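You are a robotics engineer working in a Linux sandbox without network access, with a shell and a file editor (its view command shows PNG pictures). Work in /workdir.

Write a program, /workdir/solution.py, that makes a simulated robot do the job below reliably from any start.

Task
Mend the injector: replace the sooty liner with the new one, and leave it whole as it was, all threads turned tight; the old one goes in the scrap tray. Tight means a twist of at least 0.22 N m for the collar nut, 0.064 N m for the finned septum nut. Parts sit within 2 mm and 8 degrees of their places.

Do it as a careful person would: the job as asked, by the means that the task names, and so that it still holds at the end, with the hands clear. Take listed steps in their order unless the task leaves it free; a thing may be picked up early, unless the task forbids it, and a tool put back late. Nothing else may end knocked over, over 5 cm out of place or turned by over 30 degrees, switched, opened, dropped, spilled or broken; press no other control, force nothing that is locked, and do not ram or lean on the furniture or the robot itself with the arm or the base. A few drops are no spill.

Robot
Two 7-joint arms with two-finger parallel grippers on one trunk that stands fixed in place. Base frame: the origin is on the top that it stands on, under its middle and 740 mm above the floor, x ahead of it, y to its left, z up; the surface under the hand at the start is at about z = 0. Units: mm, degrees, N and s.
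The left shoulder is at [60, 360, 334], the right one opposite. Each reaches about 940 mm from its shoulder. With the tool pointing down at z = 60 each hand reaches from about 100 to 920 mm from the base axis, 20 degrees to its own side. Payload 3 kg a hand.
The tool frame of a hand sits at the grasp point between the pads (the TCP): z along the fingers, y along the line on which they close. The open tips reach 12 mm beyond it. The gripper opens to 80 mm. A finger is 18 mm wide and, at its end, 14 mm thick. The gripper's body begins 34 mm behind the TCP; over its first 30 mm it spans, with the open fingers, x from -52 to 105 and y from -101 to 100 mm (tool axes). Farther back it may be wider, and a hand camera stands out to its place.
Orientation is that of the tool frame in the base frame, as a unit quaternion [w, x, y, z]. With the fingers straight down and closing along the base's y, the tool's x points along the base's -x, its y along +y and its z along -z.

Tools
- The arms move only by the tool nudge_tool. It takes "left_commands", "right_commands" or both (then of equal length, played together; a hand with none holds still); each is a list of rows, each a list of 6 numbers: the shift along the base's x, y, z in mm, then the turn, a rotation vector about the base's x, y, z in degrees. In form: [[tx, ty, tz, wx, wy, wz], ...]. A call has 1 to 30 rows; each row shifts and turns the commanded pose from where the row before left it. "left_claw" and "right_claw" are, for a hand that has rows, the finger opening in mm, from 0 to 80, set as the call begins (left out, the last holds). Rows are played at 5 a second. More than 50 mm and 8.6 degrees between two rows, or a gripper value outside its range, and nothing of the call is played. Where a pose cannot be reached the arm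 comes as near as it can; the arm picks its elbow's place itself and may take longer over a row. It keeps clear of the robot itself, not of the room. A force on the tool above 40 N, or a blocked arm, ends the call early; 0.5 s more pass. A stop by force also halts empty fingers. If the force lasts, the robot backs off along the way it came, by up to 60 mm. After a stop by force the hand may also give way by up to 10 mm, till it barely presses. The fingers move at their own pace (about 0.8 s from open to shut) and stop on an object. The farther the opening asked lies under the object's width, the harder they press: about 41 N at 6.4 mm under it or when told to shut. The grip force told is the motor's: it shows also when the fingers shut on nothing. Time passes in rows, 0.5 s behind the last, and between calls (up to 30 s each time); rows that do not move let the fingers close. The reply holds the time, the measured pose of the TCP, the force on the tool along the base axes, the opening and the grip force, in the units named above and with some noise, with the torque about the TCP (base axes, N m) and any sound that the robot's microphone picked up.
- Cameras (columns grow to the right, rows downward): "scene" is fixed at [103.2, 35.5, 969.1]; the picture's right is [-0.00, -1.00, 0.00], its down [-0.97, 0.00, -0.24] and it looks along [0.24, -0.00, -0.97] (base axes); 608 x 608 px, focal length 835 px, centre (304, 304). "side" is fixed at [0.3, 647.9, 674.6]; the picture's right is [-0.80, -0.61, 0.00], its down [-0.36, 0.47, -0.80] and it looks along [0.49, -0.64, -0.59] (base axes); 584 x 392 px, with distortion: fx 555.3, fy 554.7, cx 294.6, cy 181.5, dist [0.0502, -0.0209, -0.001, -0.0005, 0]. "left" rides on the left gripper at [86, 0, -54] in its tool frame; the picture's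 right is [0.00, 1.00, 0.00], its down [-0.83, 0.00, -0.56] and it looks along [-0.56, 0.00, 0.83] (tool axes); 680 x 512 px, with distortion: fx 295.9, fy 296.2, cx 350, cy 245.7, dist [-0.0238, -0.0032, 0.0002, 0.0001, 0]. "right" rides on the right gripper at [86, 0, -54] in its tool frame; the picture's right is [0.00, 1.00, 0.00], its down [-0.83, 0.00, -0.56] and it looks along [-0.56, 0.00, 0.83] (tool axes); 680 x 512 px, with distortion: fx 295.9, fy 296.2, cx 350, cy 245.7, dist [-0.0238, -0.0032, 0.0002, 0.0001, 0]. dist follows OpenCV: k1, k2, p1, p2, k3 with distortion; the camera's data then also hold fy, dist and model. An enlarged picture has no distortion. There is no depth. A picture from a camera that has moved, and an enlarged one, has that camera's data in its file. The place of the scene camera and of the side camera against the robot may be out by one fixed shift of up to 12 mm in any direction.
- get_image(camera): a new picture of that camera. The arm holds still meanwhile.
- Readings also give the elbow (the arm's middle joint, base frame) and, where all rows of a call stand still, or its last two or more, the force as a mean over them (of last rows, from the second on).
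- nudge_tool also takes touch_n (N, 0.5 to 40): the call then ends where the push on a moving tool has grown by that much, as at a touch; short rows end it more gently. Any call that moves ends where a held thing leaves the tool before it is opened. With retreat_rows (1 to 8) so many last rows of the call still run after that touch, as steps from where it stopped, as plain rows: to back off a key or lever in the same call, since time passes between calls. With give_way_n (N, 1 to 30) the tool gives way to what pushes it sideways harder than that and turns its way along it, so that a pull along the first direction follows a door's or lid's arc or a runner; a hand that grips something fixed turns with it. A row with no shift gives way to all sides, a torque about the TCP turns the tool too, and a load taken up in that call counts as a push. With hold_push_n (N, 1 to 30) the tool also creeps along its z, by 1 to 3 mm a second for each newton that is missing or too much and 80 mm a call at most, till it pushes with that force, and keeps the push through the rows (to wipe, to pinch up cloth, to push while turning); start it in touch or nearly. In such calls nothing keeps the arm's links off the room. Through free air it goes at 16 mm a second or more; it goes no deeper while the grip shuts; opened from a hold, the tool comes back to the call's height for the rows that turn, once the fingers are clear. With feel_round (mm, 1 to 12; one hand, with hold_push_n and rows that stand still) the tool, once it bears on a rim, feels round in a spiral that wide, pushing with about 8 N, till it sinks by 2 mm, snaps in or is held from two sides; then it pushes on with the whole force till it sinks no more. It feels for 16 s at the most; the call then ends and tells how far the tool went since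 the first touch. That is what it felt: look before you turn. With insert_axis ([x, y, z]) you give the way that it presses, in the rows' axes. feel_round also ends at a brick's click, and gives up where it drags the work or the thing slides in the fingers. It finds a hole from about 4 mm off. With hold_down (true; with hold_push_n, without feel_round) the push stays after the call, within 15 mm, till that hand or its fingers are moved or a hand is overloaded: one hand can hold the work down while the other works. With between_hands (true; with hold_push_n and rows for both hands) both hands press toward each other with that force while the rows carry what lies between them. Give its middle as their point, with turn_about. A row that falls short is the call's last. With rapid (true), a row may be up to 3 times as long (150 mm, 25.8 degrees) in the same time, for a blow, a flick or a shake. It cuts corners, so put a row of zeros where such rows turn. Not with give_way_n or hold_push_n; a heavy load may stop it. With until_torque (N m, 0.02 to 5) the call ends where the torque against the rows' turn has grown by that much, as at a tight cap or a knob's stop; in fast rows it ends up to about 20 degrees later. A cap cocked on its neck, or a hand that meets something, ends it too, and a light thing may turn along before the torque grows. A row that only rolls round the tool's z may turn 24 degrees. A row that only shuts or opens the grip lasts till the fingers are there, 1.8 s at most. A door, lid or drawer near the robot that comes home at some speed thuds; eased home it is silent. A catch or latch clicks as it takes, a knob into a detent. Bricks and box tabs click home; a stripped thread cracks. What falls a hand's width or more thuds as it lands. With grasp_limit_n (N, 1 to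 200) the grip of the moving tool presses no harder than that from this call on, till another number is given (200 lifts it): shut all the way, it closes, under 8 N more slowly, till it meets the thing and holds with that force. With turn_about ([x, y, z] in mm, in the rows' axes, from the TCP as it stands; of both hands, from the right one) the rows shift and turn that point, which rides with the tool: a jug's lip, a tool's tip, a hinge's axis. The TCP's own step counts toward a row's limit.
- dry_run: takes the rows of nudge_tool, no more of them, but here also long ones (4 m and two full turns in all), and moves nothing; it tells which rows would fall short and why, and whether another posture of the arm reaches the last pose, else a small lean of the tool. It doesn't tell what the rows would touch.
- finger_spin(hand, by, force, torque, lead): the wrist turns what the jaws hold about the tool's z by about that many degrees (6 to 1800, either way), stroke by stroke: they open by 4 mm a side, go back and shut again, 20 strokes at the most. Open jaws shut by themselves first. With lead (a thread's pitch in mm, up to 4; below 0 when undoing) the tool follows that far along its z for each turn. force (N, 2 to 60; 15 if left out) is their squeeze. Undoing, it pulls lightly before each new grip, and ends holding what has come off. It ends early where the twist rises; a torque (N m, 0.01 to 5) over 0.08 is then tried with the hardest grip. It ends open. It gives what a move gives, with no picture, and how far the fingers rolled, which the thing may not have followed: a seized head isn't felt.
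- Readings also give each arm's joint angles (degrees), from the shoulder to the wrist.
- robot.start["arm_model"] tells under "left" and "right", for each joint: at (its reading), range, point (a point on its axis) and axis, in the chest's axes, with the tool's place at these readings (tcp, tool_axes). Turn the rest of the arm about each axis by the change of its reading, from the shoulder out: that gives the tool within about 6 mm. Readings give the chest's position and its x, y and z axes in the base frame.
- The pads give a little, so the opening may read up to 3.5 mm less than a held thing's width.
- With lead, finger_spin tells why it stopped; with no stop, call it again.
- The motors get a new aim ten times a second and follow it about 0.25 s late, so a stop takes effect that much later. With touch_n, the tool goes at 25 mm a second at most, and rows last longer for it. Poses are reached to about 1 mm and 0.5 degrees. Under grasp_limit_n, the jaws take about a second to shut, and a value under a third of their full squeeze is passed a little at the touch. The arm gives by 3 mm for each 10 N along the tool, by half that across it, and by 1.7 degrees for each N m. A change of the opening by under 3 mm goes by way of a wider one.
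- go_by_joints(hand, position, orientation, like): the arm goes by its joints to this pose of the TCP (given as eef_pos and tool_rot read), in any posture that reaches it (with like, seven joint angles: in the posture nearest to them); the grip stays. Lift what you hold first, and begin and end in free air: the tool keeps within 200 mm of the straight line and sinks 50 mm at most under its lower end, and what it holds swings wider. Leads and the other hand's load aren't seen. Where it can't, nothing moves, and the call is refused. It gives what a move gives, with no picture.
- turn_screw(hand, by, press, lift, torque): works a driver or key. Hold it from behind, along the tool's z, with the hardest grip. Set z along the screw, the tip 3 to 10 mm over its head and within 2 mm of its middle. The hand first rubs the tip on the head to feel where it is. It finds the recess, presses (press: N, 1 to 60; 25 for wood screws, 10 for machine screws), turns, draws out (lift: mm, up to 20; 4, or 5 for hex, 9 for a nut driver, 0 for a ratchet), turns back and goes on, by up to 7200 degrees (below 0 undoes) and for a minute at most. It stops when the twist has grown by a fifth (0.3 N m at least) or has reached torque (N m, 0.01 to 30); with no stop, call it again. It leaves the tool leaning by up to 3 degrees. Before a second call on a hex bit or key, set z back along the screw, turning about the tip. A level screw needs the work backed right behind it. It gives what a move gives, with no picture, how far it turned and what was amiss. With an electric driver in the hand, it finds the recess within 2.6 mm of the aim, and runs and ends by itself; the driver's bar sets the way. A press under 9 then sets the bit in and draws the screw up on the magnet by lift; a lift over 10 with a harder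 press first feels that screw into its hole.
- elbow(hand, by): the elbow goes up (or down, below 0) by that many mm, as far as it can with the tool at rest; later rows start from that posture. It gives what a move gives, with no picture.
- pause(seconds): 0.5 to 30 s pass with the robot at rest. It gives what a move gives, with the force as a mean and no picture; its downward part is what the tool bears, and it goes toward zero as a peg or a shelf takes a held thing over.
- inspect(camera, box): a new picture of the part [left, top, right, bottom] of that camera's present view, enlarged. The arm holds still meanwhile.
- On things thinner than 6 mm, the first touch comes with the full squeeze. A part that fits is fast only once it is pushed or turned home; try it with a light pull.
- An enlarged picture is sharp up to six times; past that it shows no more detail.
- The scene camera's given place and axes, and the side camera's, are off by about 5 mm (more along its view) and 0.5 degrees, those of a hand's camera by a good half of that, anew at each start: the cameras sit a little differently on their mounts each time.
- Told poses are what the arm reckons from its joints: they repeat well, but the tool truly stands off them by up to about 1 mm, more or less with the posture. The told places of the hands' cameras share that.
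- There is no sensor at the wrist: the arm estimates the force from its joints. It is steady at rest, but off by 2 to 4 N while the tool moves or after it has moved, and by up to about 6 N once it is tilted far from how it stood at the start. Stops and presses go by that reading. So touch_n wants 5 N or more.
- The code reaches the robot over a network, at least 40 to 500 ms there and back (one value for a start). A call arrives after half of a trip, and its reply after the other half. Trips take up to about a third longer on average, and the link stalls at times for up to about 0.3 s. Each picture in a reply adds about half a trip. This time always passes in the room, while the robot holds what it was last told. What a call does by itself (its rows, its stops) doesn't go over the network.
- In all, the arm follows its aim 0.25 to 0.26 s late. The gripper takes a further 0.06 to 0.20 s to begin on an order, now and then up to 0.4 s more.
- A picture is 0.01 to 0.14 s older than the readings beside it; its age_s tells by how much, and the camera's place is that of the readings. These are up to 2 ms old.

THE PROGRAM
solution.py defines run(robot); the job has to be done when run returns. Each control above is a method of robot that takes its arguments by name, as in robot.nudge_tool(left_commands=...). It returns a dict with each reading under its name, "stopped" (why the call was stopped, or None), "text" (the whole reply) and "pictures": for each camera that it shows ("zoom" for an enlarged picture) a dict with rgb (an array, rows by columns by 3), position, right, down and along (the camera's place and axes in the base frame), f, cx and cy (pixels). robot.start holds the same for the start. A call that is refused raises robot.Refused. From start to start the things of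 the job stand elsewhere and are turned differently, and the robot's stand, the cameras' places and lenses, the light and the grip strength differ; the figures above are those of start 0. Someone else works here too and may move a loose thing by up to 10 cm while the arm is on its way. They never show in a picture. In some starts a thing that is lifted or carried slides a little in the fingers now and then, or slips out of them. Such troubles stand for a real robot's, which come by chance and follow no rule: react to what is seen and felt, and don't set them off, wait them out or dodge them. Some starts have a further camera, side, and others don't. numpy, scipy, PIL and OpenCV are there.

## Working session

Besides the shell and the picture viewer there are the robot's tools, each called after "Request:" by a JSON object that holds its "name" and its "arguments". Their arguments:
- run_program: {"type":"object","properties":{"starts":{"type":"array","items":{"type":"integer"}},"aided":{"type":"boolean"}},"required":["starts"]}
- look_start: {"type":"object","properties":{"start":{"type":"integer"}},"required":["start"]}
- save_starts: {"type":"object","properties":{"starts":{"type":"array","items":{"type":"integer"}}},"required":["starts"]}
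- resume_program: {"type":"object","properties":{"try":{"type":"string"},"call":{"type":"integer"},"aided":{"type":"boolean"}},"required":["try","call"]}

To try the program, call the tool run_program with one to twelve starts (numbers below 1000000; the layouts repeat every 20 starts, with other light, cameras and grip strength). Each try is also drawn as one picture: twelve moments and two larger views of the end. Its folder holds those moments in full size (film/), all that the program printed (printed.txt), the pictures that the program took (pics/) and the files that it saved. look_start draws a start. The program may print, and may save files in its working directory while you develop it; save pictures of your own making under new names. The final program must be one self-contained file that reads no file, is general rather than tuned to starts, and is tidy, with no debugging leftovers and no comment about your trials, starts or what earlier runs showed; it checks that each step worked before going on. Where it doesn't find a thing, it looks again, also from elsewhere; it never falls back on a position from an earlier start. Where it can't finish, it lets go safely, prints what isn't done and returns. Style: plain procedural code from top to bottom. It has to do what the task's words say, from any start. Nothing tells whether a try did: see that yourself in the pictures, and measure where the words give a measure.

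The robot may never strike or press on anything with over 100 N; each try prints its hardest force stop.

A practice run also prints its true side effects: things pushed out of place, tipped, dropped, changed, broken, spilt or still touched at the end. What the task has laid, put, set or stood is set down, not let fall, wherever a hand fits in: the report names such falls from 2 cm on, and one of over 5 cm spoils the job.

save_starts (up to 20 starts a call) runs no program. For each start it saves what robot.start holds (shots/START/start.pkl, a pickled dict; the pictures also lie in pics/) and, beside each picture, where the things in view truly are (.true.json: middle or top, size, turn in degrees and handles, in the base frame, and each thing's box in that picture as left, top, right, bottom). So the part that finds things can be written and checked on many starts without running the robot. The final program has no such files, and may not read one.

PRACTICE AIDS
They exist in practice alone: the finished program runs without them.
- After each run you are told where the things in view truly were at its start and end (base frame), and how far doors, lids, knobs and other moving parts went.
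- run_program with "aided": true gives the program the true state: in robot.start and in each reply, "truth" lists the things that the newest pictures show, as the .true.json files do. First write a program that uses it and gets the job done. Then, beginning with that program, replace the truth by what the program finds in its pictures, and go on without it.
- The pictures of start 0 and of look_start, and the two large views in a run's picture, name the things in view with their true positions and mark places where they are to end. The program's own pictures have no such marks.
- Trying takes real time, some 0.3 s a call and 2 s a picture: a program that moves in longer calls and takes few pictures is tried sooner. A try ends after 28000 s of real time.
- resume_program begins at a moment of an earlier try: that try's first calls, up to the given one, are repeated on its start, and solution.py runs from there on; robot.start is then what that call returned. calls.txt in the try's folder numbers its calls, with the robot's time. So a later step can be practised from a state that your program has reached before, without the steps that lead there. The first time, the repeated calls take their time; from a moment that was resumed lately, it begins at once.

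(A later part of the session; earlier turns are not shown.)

```bash
cd /workdir; cat > dev/lg.sh <<'E'
#!/bin/sh
# lg.sh run from_pattern [to_pattern]: compact log
sed -n "/$2/,/${3:-ZZZZ}/p" /workdir/runs/$1/log.txt | sed -e 's/ j=\[[^]]*\]//' -e 's/STOP:row \([0-9]*\) (right hand): the force on the tool changed.*/TOUCH row \1/' -e "s/'grasp_limit_n'/g/; s/'touch_n'/t/; s/'claw'/c/; s/, /,/g; s/ r \[/ [/" | cut -c1-${W:-190}
E
chmod +x dev/lg.sh; dev/lg.sh 014_start8 '> scrap_old' ; dev/lg.sh 014_start1 '> take '
```

```text
> scrap_old_liner
 #101 t=163.3 [0.0,0.0,55.6,0.0] -> p=[189.7,-30.2,166.9] y=68.5 F=[0.0,0.0,-1.0] Tz=-0.06 o=55.1 g=0.1  
 #102 t=165.1 [108.2,123.8,-0.9,-6.2] -> p=[297.7,93.7,165.3] y=61.8 F=[-0.9,-2.5,0.7] Tz=-0.12 o=55.1 g=0.1  
 #103 pic20 right [0,0,680,512]
 < find_plate view injector [284.0,67.0] 150 = ([285.0,69.0],30.00)
 #104 pic21 right [257,136,436,270]
 < find_patch view arr [285.0,69.0] 99 15 (15,90) = [283.92,66.82]
 > take [283.92,66.82] 99 62.32 6.30 14
  #105 t=167.9 [-13.8,-26.9,0.0,0.5]{c: 26.3} -> p=[284.8,66.4,165.5] y=62.5 F=[0.0,-0.2,-0.8] Tz=-0.04 o=26.3 g=0.0  
  #106 t=171.3 [-0.9,0.4,-60.5,-0.2]{t: 6} -> p=[283.3,66.8,104.5] y=62.6 F=[-0.9,1.5,1.4] Tz=0.01 o=26.3 g=0.0  
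  #107 t=172.5 [0.6,0.0,-3.5,-0.3]{t: 6} -> p=[283.5,67.0,100.2] y=62.1 F=[-0.6,-0.5,0.8] Tz=-0.04 o=26.3 g=0.0  
  #108 t=173.5 [0.4,-0.2,-1.2,0.2]{t: 6} -> p=[284.0,66.7,99.7] y=62.1 F=[-0.2,0.7,0.2] Tz=-0.11 o=26.3 g=0.0  
  #109 t=176.2 [0.0,0.0,0.0,0.0]{g: 14,c: 0} -> p=[284.2,66.5,99.7] y=62.1 F=[-0.7,0.3,1.3] Tz=0.06 o=5.9 g=14.0  
 < take = True
 #110 t=178.2 [0.0,0.0,89.3,0.0] -> p=[283.6,66.5,188.7] y=62.1 F=[0.7,0.4,-1.4] Tz=-0.03 o=5.9 g=14.1  
 > lay_in_tray
  #111 t=180.3 [83.0,-171.8,0.0,-22.4] -> p=[366.6,-105.9,189.2] y=40.1 F=[-0.3,-0.4,-0.8] Tz=0.02 o=5.9 g=13.2  
  #112 pic22 right [0,0,680,512]
  < find_plate view tray [343.48,-124.46] 150 = ([345.48,-122.46],71.00)
  #113 dry every row is in reach
  #114 t=183.7 [-20.3,-14.2,-6.5,30.2] -> p=[346.9,-119.4,183.2] y=70.9 F=[1.2,1.0,-0.4] Tz=-0.02 o=5.9 g=13.5  
  #115 t=185.3 [-0.6,-0.7,-94.5,-0.1] -> p=[345.5,-120.0,87.8] y=70.9 F=[-1.4,0.8,0.8] Tz=0.0 o=5.9 g=13.7  
  #116 t=190.2 [11.8,31.9,-55.5,0.0]{g: 4,t: 15} -> p=[357.1,-88.5,32.4] y=71.0 F=[-0.4,-1.3,-0.7] Tz=-0.08 o=5.9 g=3.7  
  #117 t=191.9 [0.0,0.0,0.0,0.0]{c: 18} -> p=[357.2,-88.5,32.4] y=70.9 F=[-0.6,-1.0,-1.2] Tz=-0.1 o=18.1 g=0.1  
  #118 t=194.0 [0.0,0.0,110.0,0.0] -> p=[357.2,-88.9,142.5] y=70.9 F=[-0.5,0.9,-1.5] Tz=-0.06 o=18.1 g=0.0  
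 < lay_in_tray = True
 > in_tray
  #119 pic23 right [0,0,680,512]
 < in_tray = True
> fit_new_liner
 > fetch_new_liner
  #120 t=196.1 [0.0,0.0,13.5,0.0]{c: 26} -> p=[356.6,-88.2,155.9] y=70.9 F=[-0.2,1.9,-1.1] Tz=-0.04 o=26.3 g=0.0  
  #121 t=199.1 [-47.0,235.4,0.1,-5.5]{c: 26} -> p=[310.3,146.6,155.9] y=65.6 F=[0.2,-0.4,-0.1] Tz=-0.07 o=26.3 g=0.0  
  #122 dry every row is in reach
  #123 t=201.2 [36.2,117.9,-24.4,-0.2] -> p=[345.6,263.8,131.6] y=65.6 F=[0.9,0.1,0.1] Tz=-0.22 o=26.3 g=0.0  
  #124 t=202.3 [0.9,0.7,-0.1,-0.2] -> p=[347.7,264.3,131.4] y=65.0 F=[0.9,-0.3,-1.5] Tz=-0.03 o=26.3 g=0.2  
  #125 pic24 right [0,0,680,512]
  < find_plate view stand [346.48,264.54] 150 = ([345.48,260.54],117.00)
  #126 pic25 right [241,192,456,354]
  < find_patch view arr [345.48,260.54] 79.50 20 (6,80) = [351.23,261.74]
  < find_band view [345.48,260.54] 86.50 20 = [352.35,263.94]
  > take [352.35,263.94] 85.50 65.36 6.30 16
   #127 t=204.6 [4.7,-0.4,0.0,0.4]{c: 26.3} -> p=[352.0,264.5,131.5] y=65.5 F=[0.6,0.3,-0.6] Tz=-0.06 o=26.3 g=0.1  
   #128 t=207.2 [0.4,-0.6,-40.0,-0.1]{t: 6} -> p=[352.3,263.0,91.5] y=65.5 F=[-0.6,-0.8,0.6] Tz=-0.06 o=26.3 g=0.2  
   #129 t=208.2 [0.1,0.9,-4.0,-0.1]{t: 6} -> p=[352.4,264.4,88.0] y=65.0 F=[-0.9,-0.2,0.5] Tz=-0.16 o=26.3 g=0.0  
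   #130 t=209.3 [-0.0,-0.5,-2.5,0.4]{t: 6} -> p=[352.7,264.3,85.6] y=65.5 F=[-0.4,0.1,0.2] Tz=-0.02 o=26.3 g=0.1  
   #131 t=211.9 [0.0,0.0,0.0,0.0]{g: 16,c: 0} -> p=[352.3,263.8,85.8] y=65.5 F=[0.4,-0.1,0.3] Tz=-0.08 o=5.5 g=16.4  
  < take = True
  #132 t=213.7 [0.0,0.0,50.7,0.0] -> p=[352.1,263.7,136.7] y=65.5 F=[1.1,0.0,-0.8] Tz=-0.15 o=5.5 g=16.7  
  #133 t=216.5 [-33.4,-97.2,52.3,-3.2] -> p=[318.4,167.6,188.5] y=62.3 F=[1.7,-1.3,-0.9] Tz=-0.14 o=5.5 g=16.6  
 < fetch_new_liner = True
 > put_liner_in
  #134 t=218.0 [-19.5,-72.0,0.5,0.1] -> p=[299.6,95.4,188.8] y=62.3 F=[0.8,0.7,-1.5] Tz=-0.1 o=5.5 g=17.0  
  #135 pic26 right [0,0,680,512]
  < find_plate view injector [285.0,69.0] 150 = ([285.0,68.0],31.00)
  > liner_in_hand
   #136 pic27 right [194,180,502,412]
   < hanging_tip view = (0.40,75.75)
  < liner_in_hand = [-0.61,0.4,76.67]
  LINER ((0.40,75.75),5.67)
  #137 pic28 right [276,111,421,220]
  < find_opening view bore [285.0,68.0] 84 15 = [283.81,66.38]
  #138 t=220.8 [-15.7,-29.7,0.0,0.0] -> p=[284.1,65.2,189.2] y=62.3 F=[-0.8,0.5,1.0] Tz=-0.09 o=5.5 g=16.7  
  > enter [283.88,65.66] 62.27 160.67 8
   #139 t=222.6 [-0.2,0.5,-21.5,0.0]{t: 6} -> p=[283.4,66.3,168.0] y=62.3 F=[-0.4,0.8,-0.7] Tz=-0.06 o=5.5 g=16.4  
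   #140 t=223.7 [0.5,-0.6,-4.3,0.0]{t: 6} -> p=[284.5,65.7,163.1] y=62.3 F=[-1.2,1.0,-0.2] Tz=-0.01 o=5.5 g=16.9  
   #141 t=225.1 [-0.6,-0.0,-10.4,0.0]{t: 6} -> p=[282.9,65.9,152.8] y=62.4 F=[-0.1,0.2,0.3] Tz=0.07 o=5.5 g=16.0  
  < enter = True
  #142 t=228.5 [0.9,0.5,-58.1,-0.1]{t: 7} -> p=[283.8,65.8,99.6] y=62.4 F=[-0.8,-0.9,1.0] Tz=0.02 o=5.5 g=16.3 TOUCH row 12
 #143 t=229.7 [0.0,0.0,0.0,0.0]{c: 24} -> p=[283.7,65.8,99.5] y=62.4 F=[-0.7,-0.9,0.3] Tz=-0.01 o=23.7 g=0.1  
 #144 t=231.2 [0.0,0.0,66.5,0.0] -> p=[283.8,65.9,166.0] y=62.3 F=[-1.3,-1.0,0.0] Tz=-0.09 o=23.7 g=0.1  
 #145 t=232.5 [15.2,28.7,0.0,0.0] -> p=[299.4,93.7,165.4] y=62.3 F=[-0.2,-2.2,-1.2] Tz=-0.05 o=23.7 g=0.0  
 #146 pic29 right [0,0,680,512]
 < find_plate view injector [285.0,68.0] 150 = ([285.0,69.0],30.00)
 #147 pic30 right [262,134,441,269]
 < find_patch view arr [285.0,69.0] 93 8 (6,80) = [282.94,64.05]
 < find_band view [285.0,69.0] 100 8 = [284.02,66.28]
> fit_head
 > fetch head 181
  #148 t=235.7 [-102.5,-105.3,-0.4,6.2]{c: 80} -> p=[196.8,-11.3,164.9] y=68.5 F=[-0.2,1.2,-3.1] Tz=-0.16 o=79.9 g=0.1  
  #149 pic31 right [0,0,680,512]
  < find_patch view arr [189.6,-30.2] 46 130 (350,1500) = [189.54,-31.91]
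  #150 t=237.6 [0.1,-2.0,-48.9,0.0] -> p=[197.2,-12.9,116.4] y=68.5 F=[1.2,-1.0,-0.8] Tz=-0.05 o=79.9 g=0.1  
  #151 pic32 right [262,152,436,283]
  < find_opening view nut [189.54,-31.91] 51 15 = [189.61,-31.17]
  > take [189.61,-31.17] 46 68.50 30 20
   #152 t=239.7 [-7.6,-18.3,0.0,0.0]{c: 50} -> p=[190.0,-31.5,116.0] y=68.4 F=[-2.1,-1.1,-1.7] Tz=-0.1 o=54.8 g=0.1  
   #153 t=243.1 [-0.4,0.3,-64.0,0.1]{t: 6} -> p=[190.1,-31.4,52.4] y=68.8 F=[0.4,0.4,-1.5] Tz=-0.18 o=50.0 g=0.1  
   #154 t=244.2 [-0.5,0.2,-4.4,-0.3]{t: 6} -> p=[188.8,-31.0,48.3] y=68.3 F=[2.0,-0.2,-0.3] Tz=-0.12 o=50.0 g=0.1  
   #155 t=245.2 [0.8,-0.2,-2.3,0.2]{t: 6} -> p=[189.6,-31.8,46.2] y=68.3 F=[1.7,0.4,0.3] Tz=0.03 o=50.0 g=0.2  
   #156 t=247.2 [0.0,0.0,0.0,0.0]{g: 20,c: 0} -> p=[189.6,-31.8,46.2] y=68.8 F=[2.4,0.3,-0.2] Tz=-0.05 o=29.2 g=17.5  
  < take = True
  #157 t=250.0 [0.0,0.0,134.8,0.0] -> p=[189.9,-31.2,181.2] y=68.5 F=[-0.6,0.1,-1.6] Tz=-0.02 o=29.2 g=17.4  
 < fetch = True
 > put_head_on
  #158 t=252.6 [109.0,126.8,-0.2,-6.2] -> p=[298.4,95.2,181.1] y=62.2 F=[-0.8,-0.2,-4.0] Tz=-0.06 o=29.2 g=17.9  
  #159 pic33 right [0,0,680,512]
  < find_plate view injector [285.0,69.0] 150 = ([285.0,68.0],31.00)
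  #160 pic34 right [264,122,428,246]
  < find_patch view arr [285.0,68.0] 93 15 (6,80) = [282.87,64.17]
  < find_band view [285.0,68.0] 100 15 = [284.0,66.37]
  #161 t=254.9 [-14.4,-28.8,0.0,0.1] -> p=[283.9,65.3,180.6] y=62.6 F=[-0.3,-0.6,-3.5] Tz=-0.06 o=29.2 g=17.7  
  > enter [284.0,66.37] 62.30 146 13
   #162 t=256.9 [0.1,1.1,-27.6,-0.3]{t: 6} -> p=[284.1,66.9,153.6] y=62.3 F=[-0.2,-1.1,-0.3] Tz=-0.09 o=29.2 g=17.8  
   #163 t=258.0 [-0.1,-0.5,-4.6,0.0]{t: 6} -> p=[283.7,67.2,148.5] y=62.3 F=[-0.8,-0.6,-1.6] Tz=0.03 o=29.2 g=17.5  
   #164 t=259.6 [0.3,-0.8,-15.5,0.0]{t: 6} -> p=[284.6,65.6,133.0] y=62.3 F=[-1.3,-1.9,-1.0] Tz=-0.02 o=29.2 g=17.3  
  < enter = True
  #165 t=261.3 [0.0,0.0,-11.0,0.0]{t: 7} -> p=[284.6,66.0,126.4] y=62.3 F=[-0.9,-2.8,0.4] Tz=-0.06 o=29.2 g=18.2 TOUCH row 3
 #166 t=262.6 [0.0,0.0,0.0,0.0]{c: 55} -> p=[284.7,66.0,126.3] y=62.3 F=[-0.5,-2.9,1.1] Tz=-0.03 o=55.1 g=0.1  
 #167 t=263.8 [0.0,0.0,64.7,0.0] -> p=[284.3,66.0,190.8] y=62.3 F=[-0.5,-1.1,-1.5] Tz=-0.26 o=55.1 g=0.1  
 #168 t=265.1 [14.7,28.6,0.2,0.0] -> p=[299.4,94.5,191.2] y=62.3 F=[-0.4,-0.8,-1.0] Tz=-0.14 o=55.1 g=0.0  
 #169 pic35 right [0,0,680,512]
 < find_plate view injector [285.0,68.0] 150 = ([284.0,67.0],30.00)
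 #170 pic36 right [256,129,445,271]
 < find_opening view nut [284.0,67.0] 131 15 = [284.36,66.29]
 > feel_nut [284.36,66.29] 62.24
  #171 t=267.6 [-15.0,-28.2,-38.2,-0.0]{c: 48} -> p=[283.7,66.3,153.1] y=62.3 F=[0.1,-0.2,-0.8] Tz=-0.08 o=48.1 g=0.0  
  #172 t=270.3 [0.7,-0.0,-40.1,-0.0]{t: 6} -> p=[284.5,66.3,112.3] y=62.3 F=[0.4,-0.6,0.6] Tz=-0.05 o=48.1 g=0.1  
  #173 t=271.5 [-0.1,-0.0,-6.3,-0.0]{t: 6} -> p=[284.3,66.5,107.0] y=62.4 F=[-0.2,-1.5,1.4] Tz=-0.01 o=48.1 g=0.1  
  #174 t=273.3 [0.1,-0.2,-15.0,-0.2]{t: 6} -> p=[285.2,66.9,97.2] y=62.3 F=[-0.1,-2.0,1.5] Tz=0.0 o=48.1 g=0.0 TOUCH row 4
 < feel_nut = 97.20
> tighten_collar
 #175 t=274.3 [0.0,0.0,2.5,0.0] -> p=[284.5,66.3,99.1] y=62.3 F=[0.4,-1.0,-1.2] Tz=-0.07 o=48.1 g=0.0  
 > stroke 62.26 160 -70 12
  #176 t=276.5 [0.0,0.0,0.0,160.0] -> p=[284.9,65.8,99.4] y=-137.4 F=[-0.2,-0.9,-1.4] Tz=0.03 o=48.1 g=0.0  
  #177 t=278.9 [0.0,0.0,0.0,0.0]{g: 12,c: 0} -> p=[284.7,66.3,99.5] y=-137.9 F=[-0.7,-1.3,-1.3] Tz=-0.08 o=33.7 g=9.5  
  #178 t=281.9 [0.0,0.0,-1.0,-230.0] -> p=[283.8,65.0,97.3] y=-8.4 F=[-1.9,-4.5,0.3] Tz=0.05 o=33.7 g=9.8  
  #179 t=283.3 [0.0,0.0,0.0,0.0]{c: 42} -> p=[285.2,66.5,98.6] y=-7.7 F=[-0.2,-2.0,-0.3] Tz=-0.01 o=41.4 g=0.1  
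  #180 t=284.4 [0.0,0.0,1.0,0.0] -> p=[284.6,66.2,99.4] y=-7.6 F=[-0.2,-2.3,-0.7] Tz=-0.03 o=41.4 g=0.1  
 < stroke = 0.06
 > stroke 62.26 160 -70 12
  #181 t=287.3 [0.0,0.0,0.0,229.8] -> p=[284.8,65.7,99.7] y=-137.8 F=[0.8,-2.2,-2.0] Tz=-0.14 o=41.4 g=0.2  
  #182 t=288.9 [0.0,0.0,0.0,0.0]{g: 12,c: 0} -> p=[284.4,66.2,99.6] y=-137.8 F=[0.2,-2.0,-0.6] Tz=-0.02 o=33.7 g=8.6  
  #183 t=292.5 [0.0,0.0,-1.0,-230.0] -> p=[283.8,65.1,97.2] y=-8.5 F=[-2.3,-3.7,0.1] Tz=0.07 o=32.9 g=9.8  
  #184 t=294.6 [0.0,0.0,0.0,0.0]{c: 42} -> p=[283.8,65.1,97.2] y=-8.8 F=[0.2,0.2,-0.9] Tz=-0.05 o=41.8 g=0.0  
  #185 t=295.6 [0.0,0.0,1.0,0.0] -> p=[284.9,65.9,99.2] y=-8.3 F=[1.1,-0.1,-1.0] Tz=-0.08 o=41.8 g=0.1  
 < stroke = 0.12
 > stroke 62.26 160 -70 12
  #186 t=298.7 [0.0,0.0,0.0,230.5] -> p=[284.3,65.9,99.9] y=-137.0 F=[0.2,-0.7,0.9] Tz=-0.03 o=41.8 g=0.0  
  #187 t=300.5 [0.0,0.0,0.0,0.0]{g: 12,c: 0} -> p=[284.4,66.0,99.8] y=-137.4 F=[-0.6,-0.8,1.1] Tz=-0.06 o=33.7 g=9.6  
  #188 t=303.6 [0.0,0.0,-1.0,-230.0] -> p=[284.6,65.1,97.3] y=-7.9 F=[-2.9,-7.3,0.3] Tz=0.08 o=32.9 g=9.2  
  #189 t=305.3 [0.0,0.0,0.0,0.0]{c: 42} -> p=[284.5,65.2,97.4] y=-7.8 F=[-0.3,-1.0,-0.5] Tz=-0.04 o=41.8 g=0.2  
  #190 t=306.4 [0.0,0.0,1.0,0.0] -> p=[284.6,66.3,99.3] y=-7.3 F=[0.3,-1.2,-1.5] Tz=-0.2 o=41.8 g=0.1  
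 < stroke = 0.12
 > stroke 62.26 160 -70 12
  #191 t=309.3 [0.0,0.0,0.0,229.6] -> p=[284.9,66.2,99.4] y=-137.5 F=[0.7,0.5,-0.6] Tz=-0.27 o=41.8 g=0.0  
  #192 t=311.1 [0.0,0.0,0.0,0.0]{g: 12,c: 0} -> p=[285.0,66.3,99.6] y=-137.9 F=[-0.8,0.2,-1.1] Tz=-0.04 o=33.7 g=9.5  
  #193 t=314.3 [0.0,0.0,-1.0,-230.0] -> p=[284.5,65.1,97.2] y=-8.6 F=[-0.6,-2.7,1.0] Tz=-0.03 o=32.9 g=9.3  
  #194 t=315.9 [0.0,0.0,0.0,0.0]{c: 42} -> p=[284.7,65.2,97.3] y=-8.6 F=[0.8,1.7,0.7] Tz=-0.09 o=42.2 g=0.1  
  #195 t=317.0 [0.0,0.0,1.0,0.0] -> p=[284.7,66.5,99.2] y=-8.1 F=[2.3,0.9,-0.2] Tz=-0.19 o=42.2 g=0.1  
 < stroke = 0.06
 > stroke 62.26 160 -70 12
  #196 t=320.0 [0.0,0.0,0.0,230.4] -> p=[284.4,66.3,99.8] y=-136.8 F=[0.6,-0.6,-1.1] Tz=-0.11 o=42.2 g=0.0  
  #197 t=321.8 [0.0,0.0,0.0,0.0]{g: 12,c: 0} -> p=[284.5,66.4,99.6] y=-137.3 F=[-0.2,0.0,-1.5] Tz=-0.24 o=33.7 g=10.2  
  #198 t=324.9 [0.0,0.0,-1.0,-230.0] -> p=[285.6,64.8,97.9] y=-7.9 F=[1.6,-1.5,-1.4] Tz=0.01 o=33.7 g=12.8  
  #199 t=326.3 [0.0,0.0,0.0,0.0]{c: 42} -> p=[284.6,66.3,98.8] y=-7.6 F=[-0.4,0.4,-1.9] Tz=-0.05 o=41.8 g=0.0  
  #200 t=327.4 [0.0,0.0,1.0,0.0] -> p=[284.6,66.3,99.8] y=-7.5 F=[-0.9,0.3,-2.6] Tz=0.06 o=41.8 g=0.1  
 < stroke = 0.06
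 > stroke 62.26 160 -70 12
  #201 t=330.2 [0.0,0.0,0.0,229.7] -> p=[284.3,66.8,100.3] y=-136.9 F=[0.1,-0.2,1.0] Tz=-0.15 o=41.8 g=0.0  
  #202 t=332.0 [0.0,0.0,0.0,0.0]{g: 12,c: 0} -> p=[284.6,66.4,100.1] y=-137.5 F=[-0.2,-0.1,1.3] Tz=-0.08 o=32.9 g=9.4  
  #203 t=335.5 [0.0,0.0,-1.0,-230.0] -> p=[285.1,65.1,98.5] y=-8.0 F=[-0.3,-4.1,0.6] Tz=-0.03 o=32.9 g=9.4  
  #204 t=336.8 [0.0,0.0,0.0,0.0]{c: 42} -> p=[284.2,66.0,98.6] y=-7.5 F=[0.0,-1.4,0.0] Tz=-0.04 o=42.2 g=0.1  
  #205 t=337.8 [0.0,0.0,1.0,0.0] -> p=[284.3,65.7,99.5] y=-7.5 F=[-0.6,-0.7,-0.8] Tz=-0.21 o=42.2 g=0.0  
 < stroke = 0.01
 > stroke 62.26 20 -10 34
  #206 t=339.4 [0.0,0.0,0.0,89.7] -> p=[284.6,65.9,99.3] y=82.5 F=[-0.4,-0.9,-2.0] Tz=0.02 o=42.2 g=0.0  
  #207 t=341.4 [0.0,0.0,0.0,0.0]{g: 34,c: 0} -> p=[283.3,66.1,99.5] y=82.1 F=[-3.9,-1.9,1.1] Tz=0.3 o=32.6 g=31.7  
  #208 t=342.7 [0.0,0.0,0.0,-30.0] -> p=[284.1,66.6,99.1] y=52.1 F=[-2.0,0.3,1.1] Tz=-0.14 o=32.6 g=32.3  
  #209 t=343.9 [0.0,0.0,0.0,0.0]{c: 42} -> p=[285.0,65.8,99.3] y=52.0 F=[1.1,-0.9,-0.4] Tz=-0.05 o=42.5 g=0.1  
 < stroke = 0.09
 > stroke 62.26 160 -70 12
  #210 t=346.4 [0.0,0.0,0.0,170.3] -> p=[285.1,66.5,99.9] y=-136.9 F=[0.7,-0.4,-2.2] Tz=-0.12 o=42.5 g=0.0  
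  #211 t=348.2 [0.0,0.0,0.0,0.0]{g: 12,c: 0} -> p=[284.7,66.8,99.7] y=-137.5 F=[1.2,0.3,-2.1] Tz=-0.05 o=33.7 g=10.2  
  #212 t=351.2 [0.0,0.0,-1.0,-230.0] -> p=[284.9,65.5,98.4] y=-8.1 F=[0.3,-3.7,-0.2] Tz=-0.18 o=33.3 g=10.5  
  #213 t=352.5 [0.0,0.0,0.0,0.0]{c: 42} -> p=[284.3,66.2,98.4] y=-7.6 F=[0.0,0.7,0.3] Tz=-0.1 o=42.2 g=0.1  
  #214 t=353.5 [0.0,0.0,1.0,0.0] -> p=[284.2,66.1,99.4] y=-7.6 F=[0.9,-0.1,0.1] Tz=-0.25 o=42.2 g=0.0  
 < stroke = 0.08
 > stroke 62.26 160 -70 12
  #215 t=356.3 [0.0,0.0,0.0,229.8] -> p=[284.7,65.7,99.5] y=-137.5 F=[-1.0,-0.1,-2.7] Tz=-0.18 o=42.2 g=0.1  
  #216 t=358.2 [0.0,0.0,0.0,0.0]{g: 12,c: 0} -> p=[283.9,66.6,99.9] y=-137.8 F=[-1.9,2.1,-1.3] Tz=-0.06 o=33.3 g=9.6  
  #217 t=361.3 [0.0,0.0,-1.0,-230.0] -> p=[285.5,65.1,98.5] y=-8.1 F=[2.9,-3.1,-0.8] Tz=0.0 o=33.7 g=12.7  
  #218 t=363.7 [0.0,0.0,0.0,0.0]{c: 42} -> p=[285.7,65.2,98.7] y=-8.1 F=[0.6,1.9,-1.2] Tz=-0.04 o=42.2 g=0.1  
  #219 t=364.7 [0.0,0.0,1.0,0.0] -> p=[285.1,66.0,99.6] y=-8.1 F=[1.1,2.1,-0.5] Tz=-0.02 o=42.2 g=0.0  
 < stroke = 0.04
 > stroke 62.26 20 -10 34
  #220 t=366.5 [0.0,0.0,0.0,90.4] -> p=[284.4,66.1,99.4] y=82.7 F=[-0.7,-0.7,-1.8] Tz=0.03 o=42.2 g=0.0  
  #221 t=367.8 [0.0,0.0,0.0,0.0]{g: 34,c: 0} -> p=[283.2,66.4,99.6] y=82.5 F=[-2.8,-1.1,-0.7] Tz=-0.04 o=33.3 g=31.8  
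  #222 t=369.0 [0.0,0.0,0.0,-30.0] -> p=[283.7,66.3,99.3] y=53.1 F=[-1.7,2.1,0.6] Tz=-0.12 o=33.3 g=32.1  
  #223 t=370.7 [0.0,0.0,0.0,0.0]{c: 42} -> p=[284.7,66.4,99.4] y=52.5 F=[1.6,1.3,0.5] Tz=-0.06 o=42.2 g=0.1  
 < stroke = 0.06
 > stroke 62.26 160 -70 12
  #224 t=373.2 [0.0,0.0,0.0,169.8] -> p=[284.8,66.1,99.7] y=-137.4 F=[0.8,-0.4,-1.5] Tz=-0.1 o=42.2 g=0.0  
  #225 t=375.0 [0.0,0.0,0.0,0.0]{g: 12,c: 0} -> p=[284.3,66.4,99.5] y=-137.9 F=[1.2,-0.1,-1.0] Tz=-0.06 o=32.6 g=10.1  
  #226 t=378.1 [0.0,0.0,-1.0,-230.0] -> p=[285.5,66.1,99.1] y=-7.6 F=[0.5,-0.3,-2.4] Tz=-0.18 o=33.7 g=12.4  
  #227 t=379.8 [0.0,0.0,0.0,0.0]{c: 42} -> p=[284.7,65.9,98.2] y=-7.6 F=[-0.3,0.9,-1.4] Tz=-0.15 o=41.4 g=0.0  
  #228 t=380.8 [0.0,0.0,1.0,0.0] -> p=[284.5,66.1,99.4] y=-7.6 F=[-0.2,1.4,-1.2] Tz=-0.19 o=41.4 g=0.1  
 < stroke = 0.03
 > stroke 62.26 160 -70 12
  #229 t=383.8 [0.0,0.0,0.0,229.8] -> p=[284.7,65.8,99.3] y=-137.8 F=[-1.1,0.2,-0.4] Tz=-0.15 o=41.4 g=0.0  
  #230 t=385.6 [0.0,0.0,0.0,0.0]{g: 12,c: 0} -> p=[284.1,66.6,99.6] y=-138.1 F=[-3.6,2.9,0.4] Tz=-0.13 o=33.3 g=9.8  
  #231 t=388.7 [0.0,0.0,-1.0,-230.0] -> p=[285.6,65.9,98.6] y=-8.3 F=[1.2,-0.8,-0.3] Tz=0.02 o=33.7 g=11.6  
  #232 t=390.1 [0.0,0.0,0.0,0.0]{c: 42} -> p=[284.4,66.3,98.9] y=-7.8 F=[-0.8,0.4,0.1] Tz=-0.05 o=44.4 g=0.0  
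  #233 t=391.8 [0.0,0.0,1.0,0.0] -> p=[284.5,66.2,100.0] y=-7.8 F=[-1.1,0.4,0.0] Tz=0.01 o=44.0 g=0.0  
 < stroke = 0.07
 > stroke 62.26 20 -10 34
  #234 t=393.4 [0.0,0.0,0.0,90.1] -> p=[284.1,65.8,100.0] y=82.8 F=[1.4,1.0,-2.1] Tz=-0.07 o=42.2 g=0.0  
  #235 t=395.4 [0.0,0.0,0.0,0.0]{g: 34,c: 0} -> p=[283.5,66.2,99.7] y=82.5 F=[-3.2,-0.5,0.3] Tz=-0.06 o=32.9 g=31.9  
  #236 t=396.6 [0.0,0.0,0.0,-30.0] -> p=[283.9,66.8,99.3] y=53.0 F=[-0.9,0.3,-0.8] Tz=0.29 o=33.3 g=31.8  
  #237 t=397.8 [0.0,0.0,0.0,0.0]{c: 42} -> p=[284.7,66.1,99.4] y=52.0 F=[0.4,-1.5,0.6] Tz=-0.09 o=42.2 g=0.1  
 < stroke = 0.38
 #238 t=398.9 [0.0,0.0,0.0,10.3] -> p=[284.3,66.2,99.4] y=62.7 F=[-1.3,0.0,-0.4] Tz=-0.14 o=42.2 g=0.0  
> tighten_septum_nut
 #239 t=400.2 [0.0,0.0,26.6,0.0] -> p=[284.3,65.8,125.8] y=62.3 F=[0.9,-0.7,-1.2] Tz=-0.19 o=42.2 g=0.1  
 #240 t=401.4 [0.0,0.0,0.0,30.0] -> p=[284.3,66.2,125.9] y=92.8 F=[1.9,-2.2,-1.4] Tz=-0.1 o=42.2 g=0.0  
 #241 t=403.7 [0.0,0.0,0.0,0.0]{g: 9,c: 0} -> p=[284.0,66.2,125.9] y=92.5 F=[1.4,-1.2,-0.6] Tz=-0.04 o=29.6 g=9.0  
 #242 t=405.1 [0.0,0.0,0.0,-60.0] -> p=[284.2,66.1,125.7] y=32.3 F=[0.3,-0.4,-0.5] Tz=-0.05 o=29.6 g=8.0  
 #243 t=406.6 [0.0,0.0,0.0,0.0]{c: 48} -> p=[284.2,66.1,125.6] y=32.4 F=[0.0,-0.6,-0.7] Tz=-0.08 o=48.5 g=0.0  
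 #244 t=408.0 [0.0,0.0,30.4,0.0] -> p=[284.2,65.8,157.0] y=32.4 F=[0.8,0.2,0.0] Tz=0.01 o=48.5 g=0.2  
> fit_guard
 > fetch guard 216
  #245 t=410.7 [131.3,53.5,8.0,69.5]{c: 80} -> p=[416.4,118.9,164.2] y=102.2 F=[-1.2,-0.4,-1.1] Tz=-0.13 o=79.9 g=0.0  
  #246 pic37 right [0,0,680,512]
  < find_opening view guard [419.6,99.7] 74 130 = [420.33,99.27]
  #247 t=412.4 [-0.2,-0.1,-25.2,-0.2] -> p=[415.9,119.3,139.4] y=101.9 F=[0.9,-1.8,-0.8] Tz=-0.05 o=79.9 g=0.2  
  #248 pic38 right [203,108,493,326]
  < find_opening view guard [420.33,99.27] 74 15 = [420.29,99.42]
  > take [420.29,99.42] 64 101.95 50 25
   #249 t=414.6 [4.4,-19.9,0.0,0.0]{c: 70} -> p=[420.0,99.7,139.6] y=101.9 F=[1.9,-0.5,-0.2] Tz=-0.04 o=71.4 g=0.0  
   #250 t=418.4 [0.3,-0.3,-69.6,0.0]{t: 6} -> p=[419.9,98.8,69.1] y=101.9 F=[0.9,-1.3,1.0] Tz=0.16 o=70.3 g=0.1  
   #251 t=419.4 [0.4,0.6,-3.1,0.0]{t: 6} -> p=[420.7,100.0,66.4] y=101.9 F=[0.3,-0.6,1.6] Tz=-0.03 o=70.3 g=0.0  
   #252 t=420.4 [-0.4,-0.6,-2.4,0.0]{t: 6} -> p=[419.7,99.1,64.0] y=101.9 F=[0.8,0.1,1.3] Tz=-0.08 o=70.3 g=0.0  
   #253 t=423.3 [0.0,0.0,0.0,0.0]{g: 25,c: 0} -> p=[419.9,98.9,63.5] y=101.8 F=[1.5,1.2,1.8] Tz=0.05 o=0.0 g=0.0  
   #254 t=424.9 [0.0,0.0,0.0,0.0]{c: 70} -> p=[419.8,99.0,63.6] y=101.8 F=[1.3,1.1,1.8] Tz=0.02 o=70.3 g=0.0  
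  < take = False
 < fetch = False
 #255 t=426.1 [0.0,0.0,0.0,0.0]{c: 80} -> p=[419.8,99.0,63.6] y=101.8 F=[1.5,1.1,1.7] Tz=0.0 o=79.9 g=0.0  
 #256 t=427.8 [0.0,0.0,127.4,0.0] -> p=[420.0,98.9,191.6] y=101.8 F=[0.7,-0.3,-0.4] Tz=0.01 o=79.9 g=0.1  
 #257 t=429.8 [-122.1,-5.3,-0.6,-39.4] -> p=[298.6,93.5,191.4] y=62.3 F=[1.2,0.3,0.5] Tz=-0.11 o=79.9 g=0.0  
 #258 pic39 right [0,0,680,512]
 < find_plate view injector [284.0,67.0] 150 = ([285.0,68.0],6.00)
 #259 pic40 right [256,135,442,275]
 < find_opening view nut [285.0,68.0] 131 15 = [284.51,67.33]
 #260 pic41 right [0,0,680,512]
 < guard_shows view [284.51,67.33] = False
 > fetch guard 216
  #261 t=433.6 [117.5,25.5,0.0,39.7]{c: 80} -> p=[415.9,119.1,190.9] y=102.5 F=[-1.0,-0.2,-1.9] Tz=-0.11 o=79.9 g=0.0  
  #262 t=434.6 [0.2,-0.1,-25.9,-0.5]{c: 80} -> p=[415.8,119.0,165.6] y=101.7 F=[-0.4,-2.0,-0.7] Tz=-0.06 o=79.9 g=0.0  
  #263 pic42 right [0,0,680,512]
  < find_opening view guard [420.29,99.42] 74 130 = [452.49,53.54]
  #264 t=436.4 [32.5,-45.9,0.0,0.3] -> p=[448.5,73.1,165.0] y=101.8 F=[-0.4,-0.3,1.5] Tz=-0.07 o=79.9 g=0.1  
  #265 t=437.6 [-0.2,0.0,-26.0,0.2] -> p=[448.1,73.5,139.5] y=101.8 F=[0.6,0.0,0.2] Tz=-0.04 o=79.9 g=0.1  
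  #266 pic43 right [204,109,492,326]
  < find_opening view guard [452.49,53.54] 74 15 = [452.64,53.64]
  > take [452.64,53.64] 64 101.95 50 25
   #267 t=439.7 [4.5,-19.9,0.0,0.2]{c: 70} -> p=[453.0,53.8,139.1] y=102.3 F=[1.9,-0.6,-0.8] Tz=-0.19 o=70.3 g=0.1  
   #268 t=443.4 [-0.4,-0.2,-69.1,-0.4]{t: 6} -> p=[452.8,53.5,70.6] y=101.8 F=[0.7,0.5,0.8] Tz=0.03 o=70.3 g=0.1  
   #269 t=444.4 [-0.2,0.1,-4.6,0.2]{t: 6} -> p=[453.0,53.5,65.8] y=101.8 F=[-0.2,1.2,0.8] Tz=-0.08 o=70.3 g=0.1  
   #270 t=445.4 [-0.4,0.1,-1.8,0.2]{t: 6} -> p=[452.2,54.2,64.0] y=102.3 F=[-0.1,2.1,0.9] Tz=-0.05 o=70.3 g=0.2  
   #271 t=447.3 [0.0,0.0,0.0,0.0]{g: 25,c: 0} -> p=[452.0,53.7,64.2] y=102.3 F=[0.0,1.6,0.5] Tz=-0.03 o=50.0 g=25.3  
  < take = True
  #272 t=450.3 [0.0,0.0,151.8,0.0] -> p=[452.0,54.4,216.5] y=102.3 F=[0.0,0.4,-4.2] Tz=-0.03 o=50.0 g=25.6  
 < fetch = True
 > put_guard_on
  #273 t=452.4 [-146.1,53.4,-0.5,-40.1] -> p=[306.1,107.1,215.8] y=62.4 F=[1.5,0.2,-1.8] Tz=-0.11 o=50.0 g=26.2  
  #274 pic44 right [0,0,680,512]
  < find_plate view injector [285.0,68.0] 150 = ([285.0,69.0],7.00)
  #275 pic45 right [265,90,435,218]
  < find_opening view nut [285.0,69.0] 131 15 = [284.6,67.61]
  #276 t=455.3 [-21.5,-39.5,0.0,-23.1] -> p=[285.0,67.7,215.0] y=39.2 F=[0.8,-1.3,-0.2] Tz=-0.1 o=50.0 g=25.8  
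  > enter [284.6,67.61] 39.30 195 10
   #277 t=456.7 [-0.4,-0.1,-13.0,0.1]{t: 6} -> p=[284.1,67.0,202.1] y=39.2 F=[1.0,-0.6,0.5] Tz=-0.06 o=50.0 g=25.4  
   #278 t=457.7 [0.5,0.6,-4.1,0.1]{t: 6} -> p=[284.8,67.9,198.6] y=39.2 F=[2.1,-1.0,0.7] Tz=-0.11 o=50.0 g=25.1  
   #279 t=459.2 [-0.2,-0.3,-13.6,0.1]{t: 6} -> p=[284.7,68.0,185.0] y=39.3 F=[-1.2,-1.4,-0.5] Tz=-0.05 o=50.0 g=25.2  
  < enter = True
  #280 t=464.5 [0.0,0.0,-87.0,0.0]{t: 14} -> p=[285.1,67.3,104.4] y=39.2 F=[-1.8,-1.1,3.0] Tz=-0.16 o=50.0 g=25.7 TOUCH row 22
 #281 t=465.9 [0.0,0.0,0.0,0.0]{c: 80} -> p=[285.1,67.3,104.3] y=39.2 F=[-1.3,-1.2,2.6] Tz=-0.1 o=79.9 g=0.1  
 #282 t=467.4 [0.0,0.0,86.7,0.0] -> p=[284.2,67.6,190.4] y=39.2 F=[1.2,-0.3,-1.7] Tz=-0.03 o=79.9 g=0.1  
 #283 t=468.8 [14.7,28.0,0.6,23.2] -> p=[299.7,95.4,191.1] y=62.7 F=[0.9,-0.7,1.0] Tz=-0.1 o=79.9 g=0.0  
 #284 pic46 right [0,0,680,512]
 < find_plate view injector [285.0,69.0] 150 = ([286.0,68.0],7.00)
 #285 pic47 right [253,132,440,273]
 < find_opening view nut [286.0,68.0] 131 15 = [284.68,67.52]
 #286 pic48 right [0,0,680,512]
 < guard_shows view [284.68,67.52] = True
 #287 t=471.9 [-15.0,-27.9,-38.1,-0.4]{c: 38} -> p=[284.2,67.5,153.6] y=62.0 F=[0.6,-0.6,1.0] Tz=0.01 o=48.1 g=0.1  
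 #288 t=474.4 [0.5,0.0,-35.6,0.3]{t: 16} -> p=[284.4,68.3,126.6] y=62.4 F=[1.2,-0.3,2.6] Tz=0.05 o=38.1 g=0.1 TOUCH row 8
#289 t=477.2 [0.0,0.0,133.4,0.0] -> p=[285.4,68.4,259.6] y=62.4 F=[-1.0,0.8,-1.5] Tz=-0.09 o=38.1 g=0.1  
 > take [240.83,42.64] 104 65.81 50 25
  #27 t=30.7 [-12.8,-28.6,0.0,0.3]{c: 70} -> p=[241.6,41.8,190.5] y=65.9 F=[-0.5,0.0,0.5] Tz=0.13 o=70.0 g=0.1  
  #28 t=34.8 [-0.8,0.8,-80.5,-0.1]{t: 6} -> p=[241.0,42.4,110.4] y=65.9 F=[-0.2,-1.2,0.7] Tz=0.29 o=70.0 g=0.0  
  #29 t=35.8 [-0.2,0.2,-4.4,-0.1]{t: 6} -> p=[240.7,42.7,106.3] y=65.9 F=[0.6,-1.5,0.7] Tz=0.29 o=70.0 g=0.0  
  #30 t=36.8 [0.1,-0.1,-2.3,-0.1]{t: 6} -> p=[240.9,42.5,103.5] y=65.9 F=[0.2,-1.8,0.6] Tz=0.27 o=70.0 g=0.1  
  #31 t=38.3 [0.0,0.0,0.0,0.0]{g: 25,c: 0} -> p=[240.9,42.7,103.4] y=66.0 F=[-1.4,-0.3,0.5] Tz=0.31 o=50.5 g=25.6  ['heard: pop']
 < take = True
 #32 t=40.7 [0.0,0.0,112.6,0.0] -> p=[240.5,41.9,216.7] y=65.9 F=[1.0,0.4,-0.1] Tz=0.0 o=50.5 g=25.0  
 > park guard
  #33 pic12 right [0,0,680,512]
  #34 dry every row is in reach
  #35 t=43.3 [147.3,7.1,0.0,9.0] -> p=[389.1,48.8,216.9] y=74.6 F=[-0.3,-1.5,2.5] Tz=0.22 o=42.5 g=0.1  ['heard: thud']
  #36 pic13 right [0,0,680,512]
  #37 t=44.6 [-9.1,-28.8,-0.2,0.3] -> p=[387.9,48.4,216.6] y=74.7 F=[0.9,-0.4,0.4] Tz=-0.03 o=0.0 g=0.0 STOP:row 1 (right hand): the held thing left the tool; the commanded pose is now the 
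 < park = False
 #38 t=46.4 [0.0,0.0,0.0,0.0]{c: 80} -> p=[388.1,48.5,216.5] y=74.7 F=[0.5,-1.1,0.8] Tz=-0.01 o=80.0 g=0.1  
 #39 t=48.0 [-134.8,20.9,0.0,-9.0] -> p=[253.0,68.8,216.5] y=65.6 F=[1.6,-0.1,0.6] Tz=0.24 o=80.0 g=0.0  
 #40 t=48.9 [0.3,0.6,-25.5,0.2] -> p=[253.9,70.6,191.5] y=65.7 F=[1.3,-0.2,2.4] Tz=0.26 o=80.0 g=0.0  
 #41 pic14 right [0,0,680,512]
 < find_plate view injector [241.0,42.0] 150 = ([241.0,42.0],110.00)
 #42 pic15 right [258,130,446,271]
 < find_opening view nut [241.0,42.0] 131 15 = [240.82,42.64]
 #43 pic16 right [0,0,680,512]
 < guard_shows view [240.82,42.64] = False
 #44 t=51.4 [8.2,18.2,-26.5,0.2]{c: 80} -> p=[261.2,88.5,164.4] y=66.2 F=[1.0,-1.2,2.4] Tz=0.12 o=80.0 g=0.1  
 #45 pic17 right [0,0,680,512]
 < find_opening view guard [253.9,70.6] 74 130 = None
 #46 t=53.5 [0.0,0.0,0.0,109.6] -> p=[262.1,89.0,165.0] y=176.2 F=[0.0,-0.7,1.2] Tz=0.05 o=80.0 g=0.1  
 #47 pic18 right [0,0,680,512]
 < find_opening view guard [253.9,70.6] 74 130 = None
 #48 t=56.3 [0.0,0.0,0.0,-180.4] -> p=[262.0,88.2,164.7] y=-5.3 F=[-0.9,-0.6,1.3] Tz=0.18 o=80.0 g=0.0  
 #49 pic19 right [0,0,680,512]
 < find_opening view guard [253.9,70.6] 74 130 = None
! take_guard_off RuntimeError("can't find the guard standing on the bench")
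> let_go
 #50 t=57.6 [0.0,0.0,0.0,0.0]{c: 80} -> p=[262.0,88.2,164.6] y=-4.7 F=[-0.2,-0.6,1.1] Tz=0.17 o=80.0 g=0.0  
#51 t=59.2 [0.0,0.0,95.4,0.0] -> p=[261.4,88.3,260.7] y=-4.7 F=[0.4,-0.1,0.7] Tz=-0.06 o=80.0 g=0.0  
```

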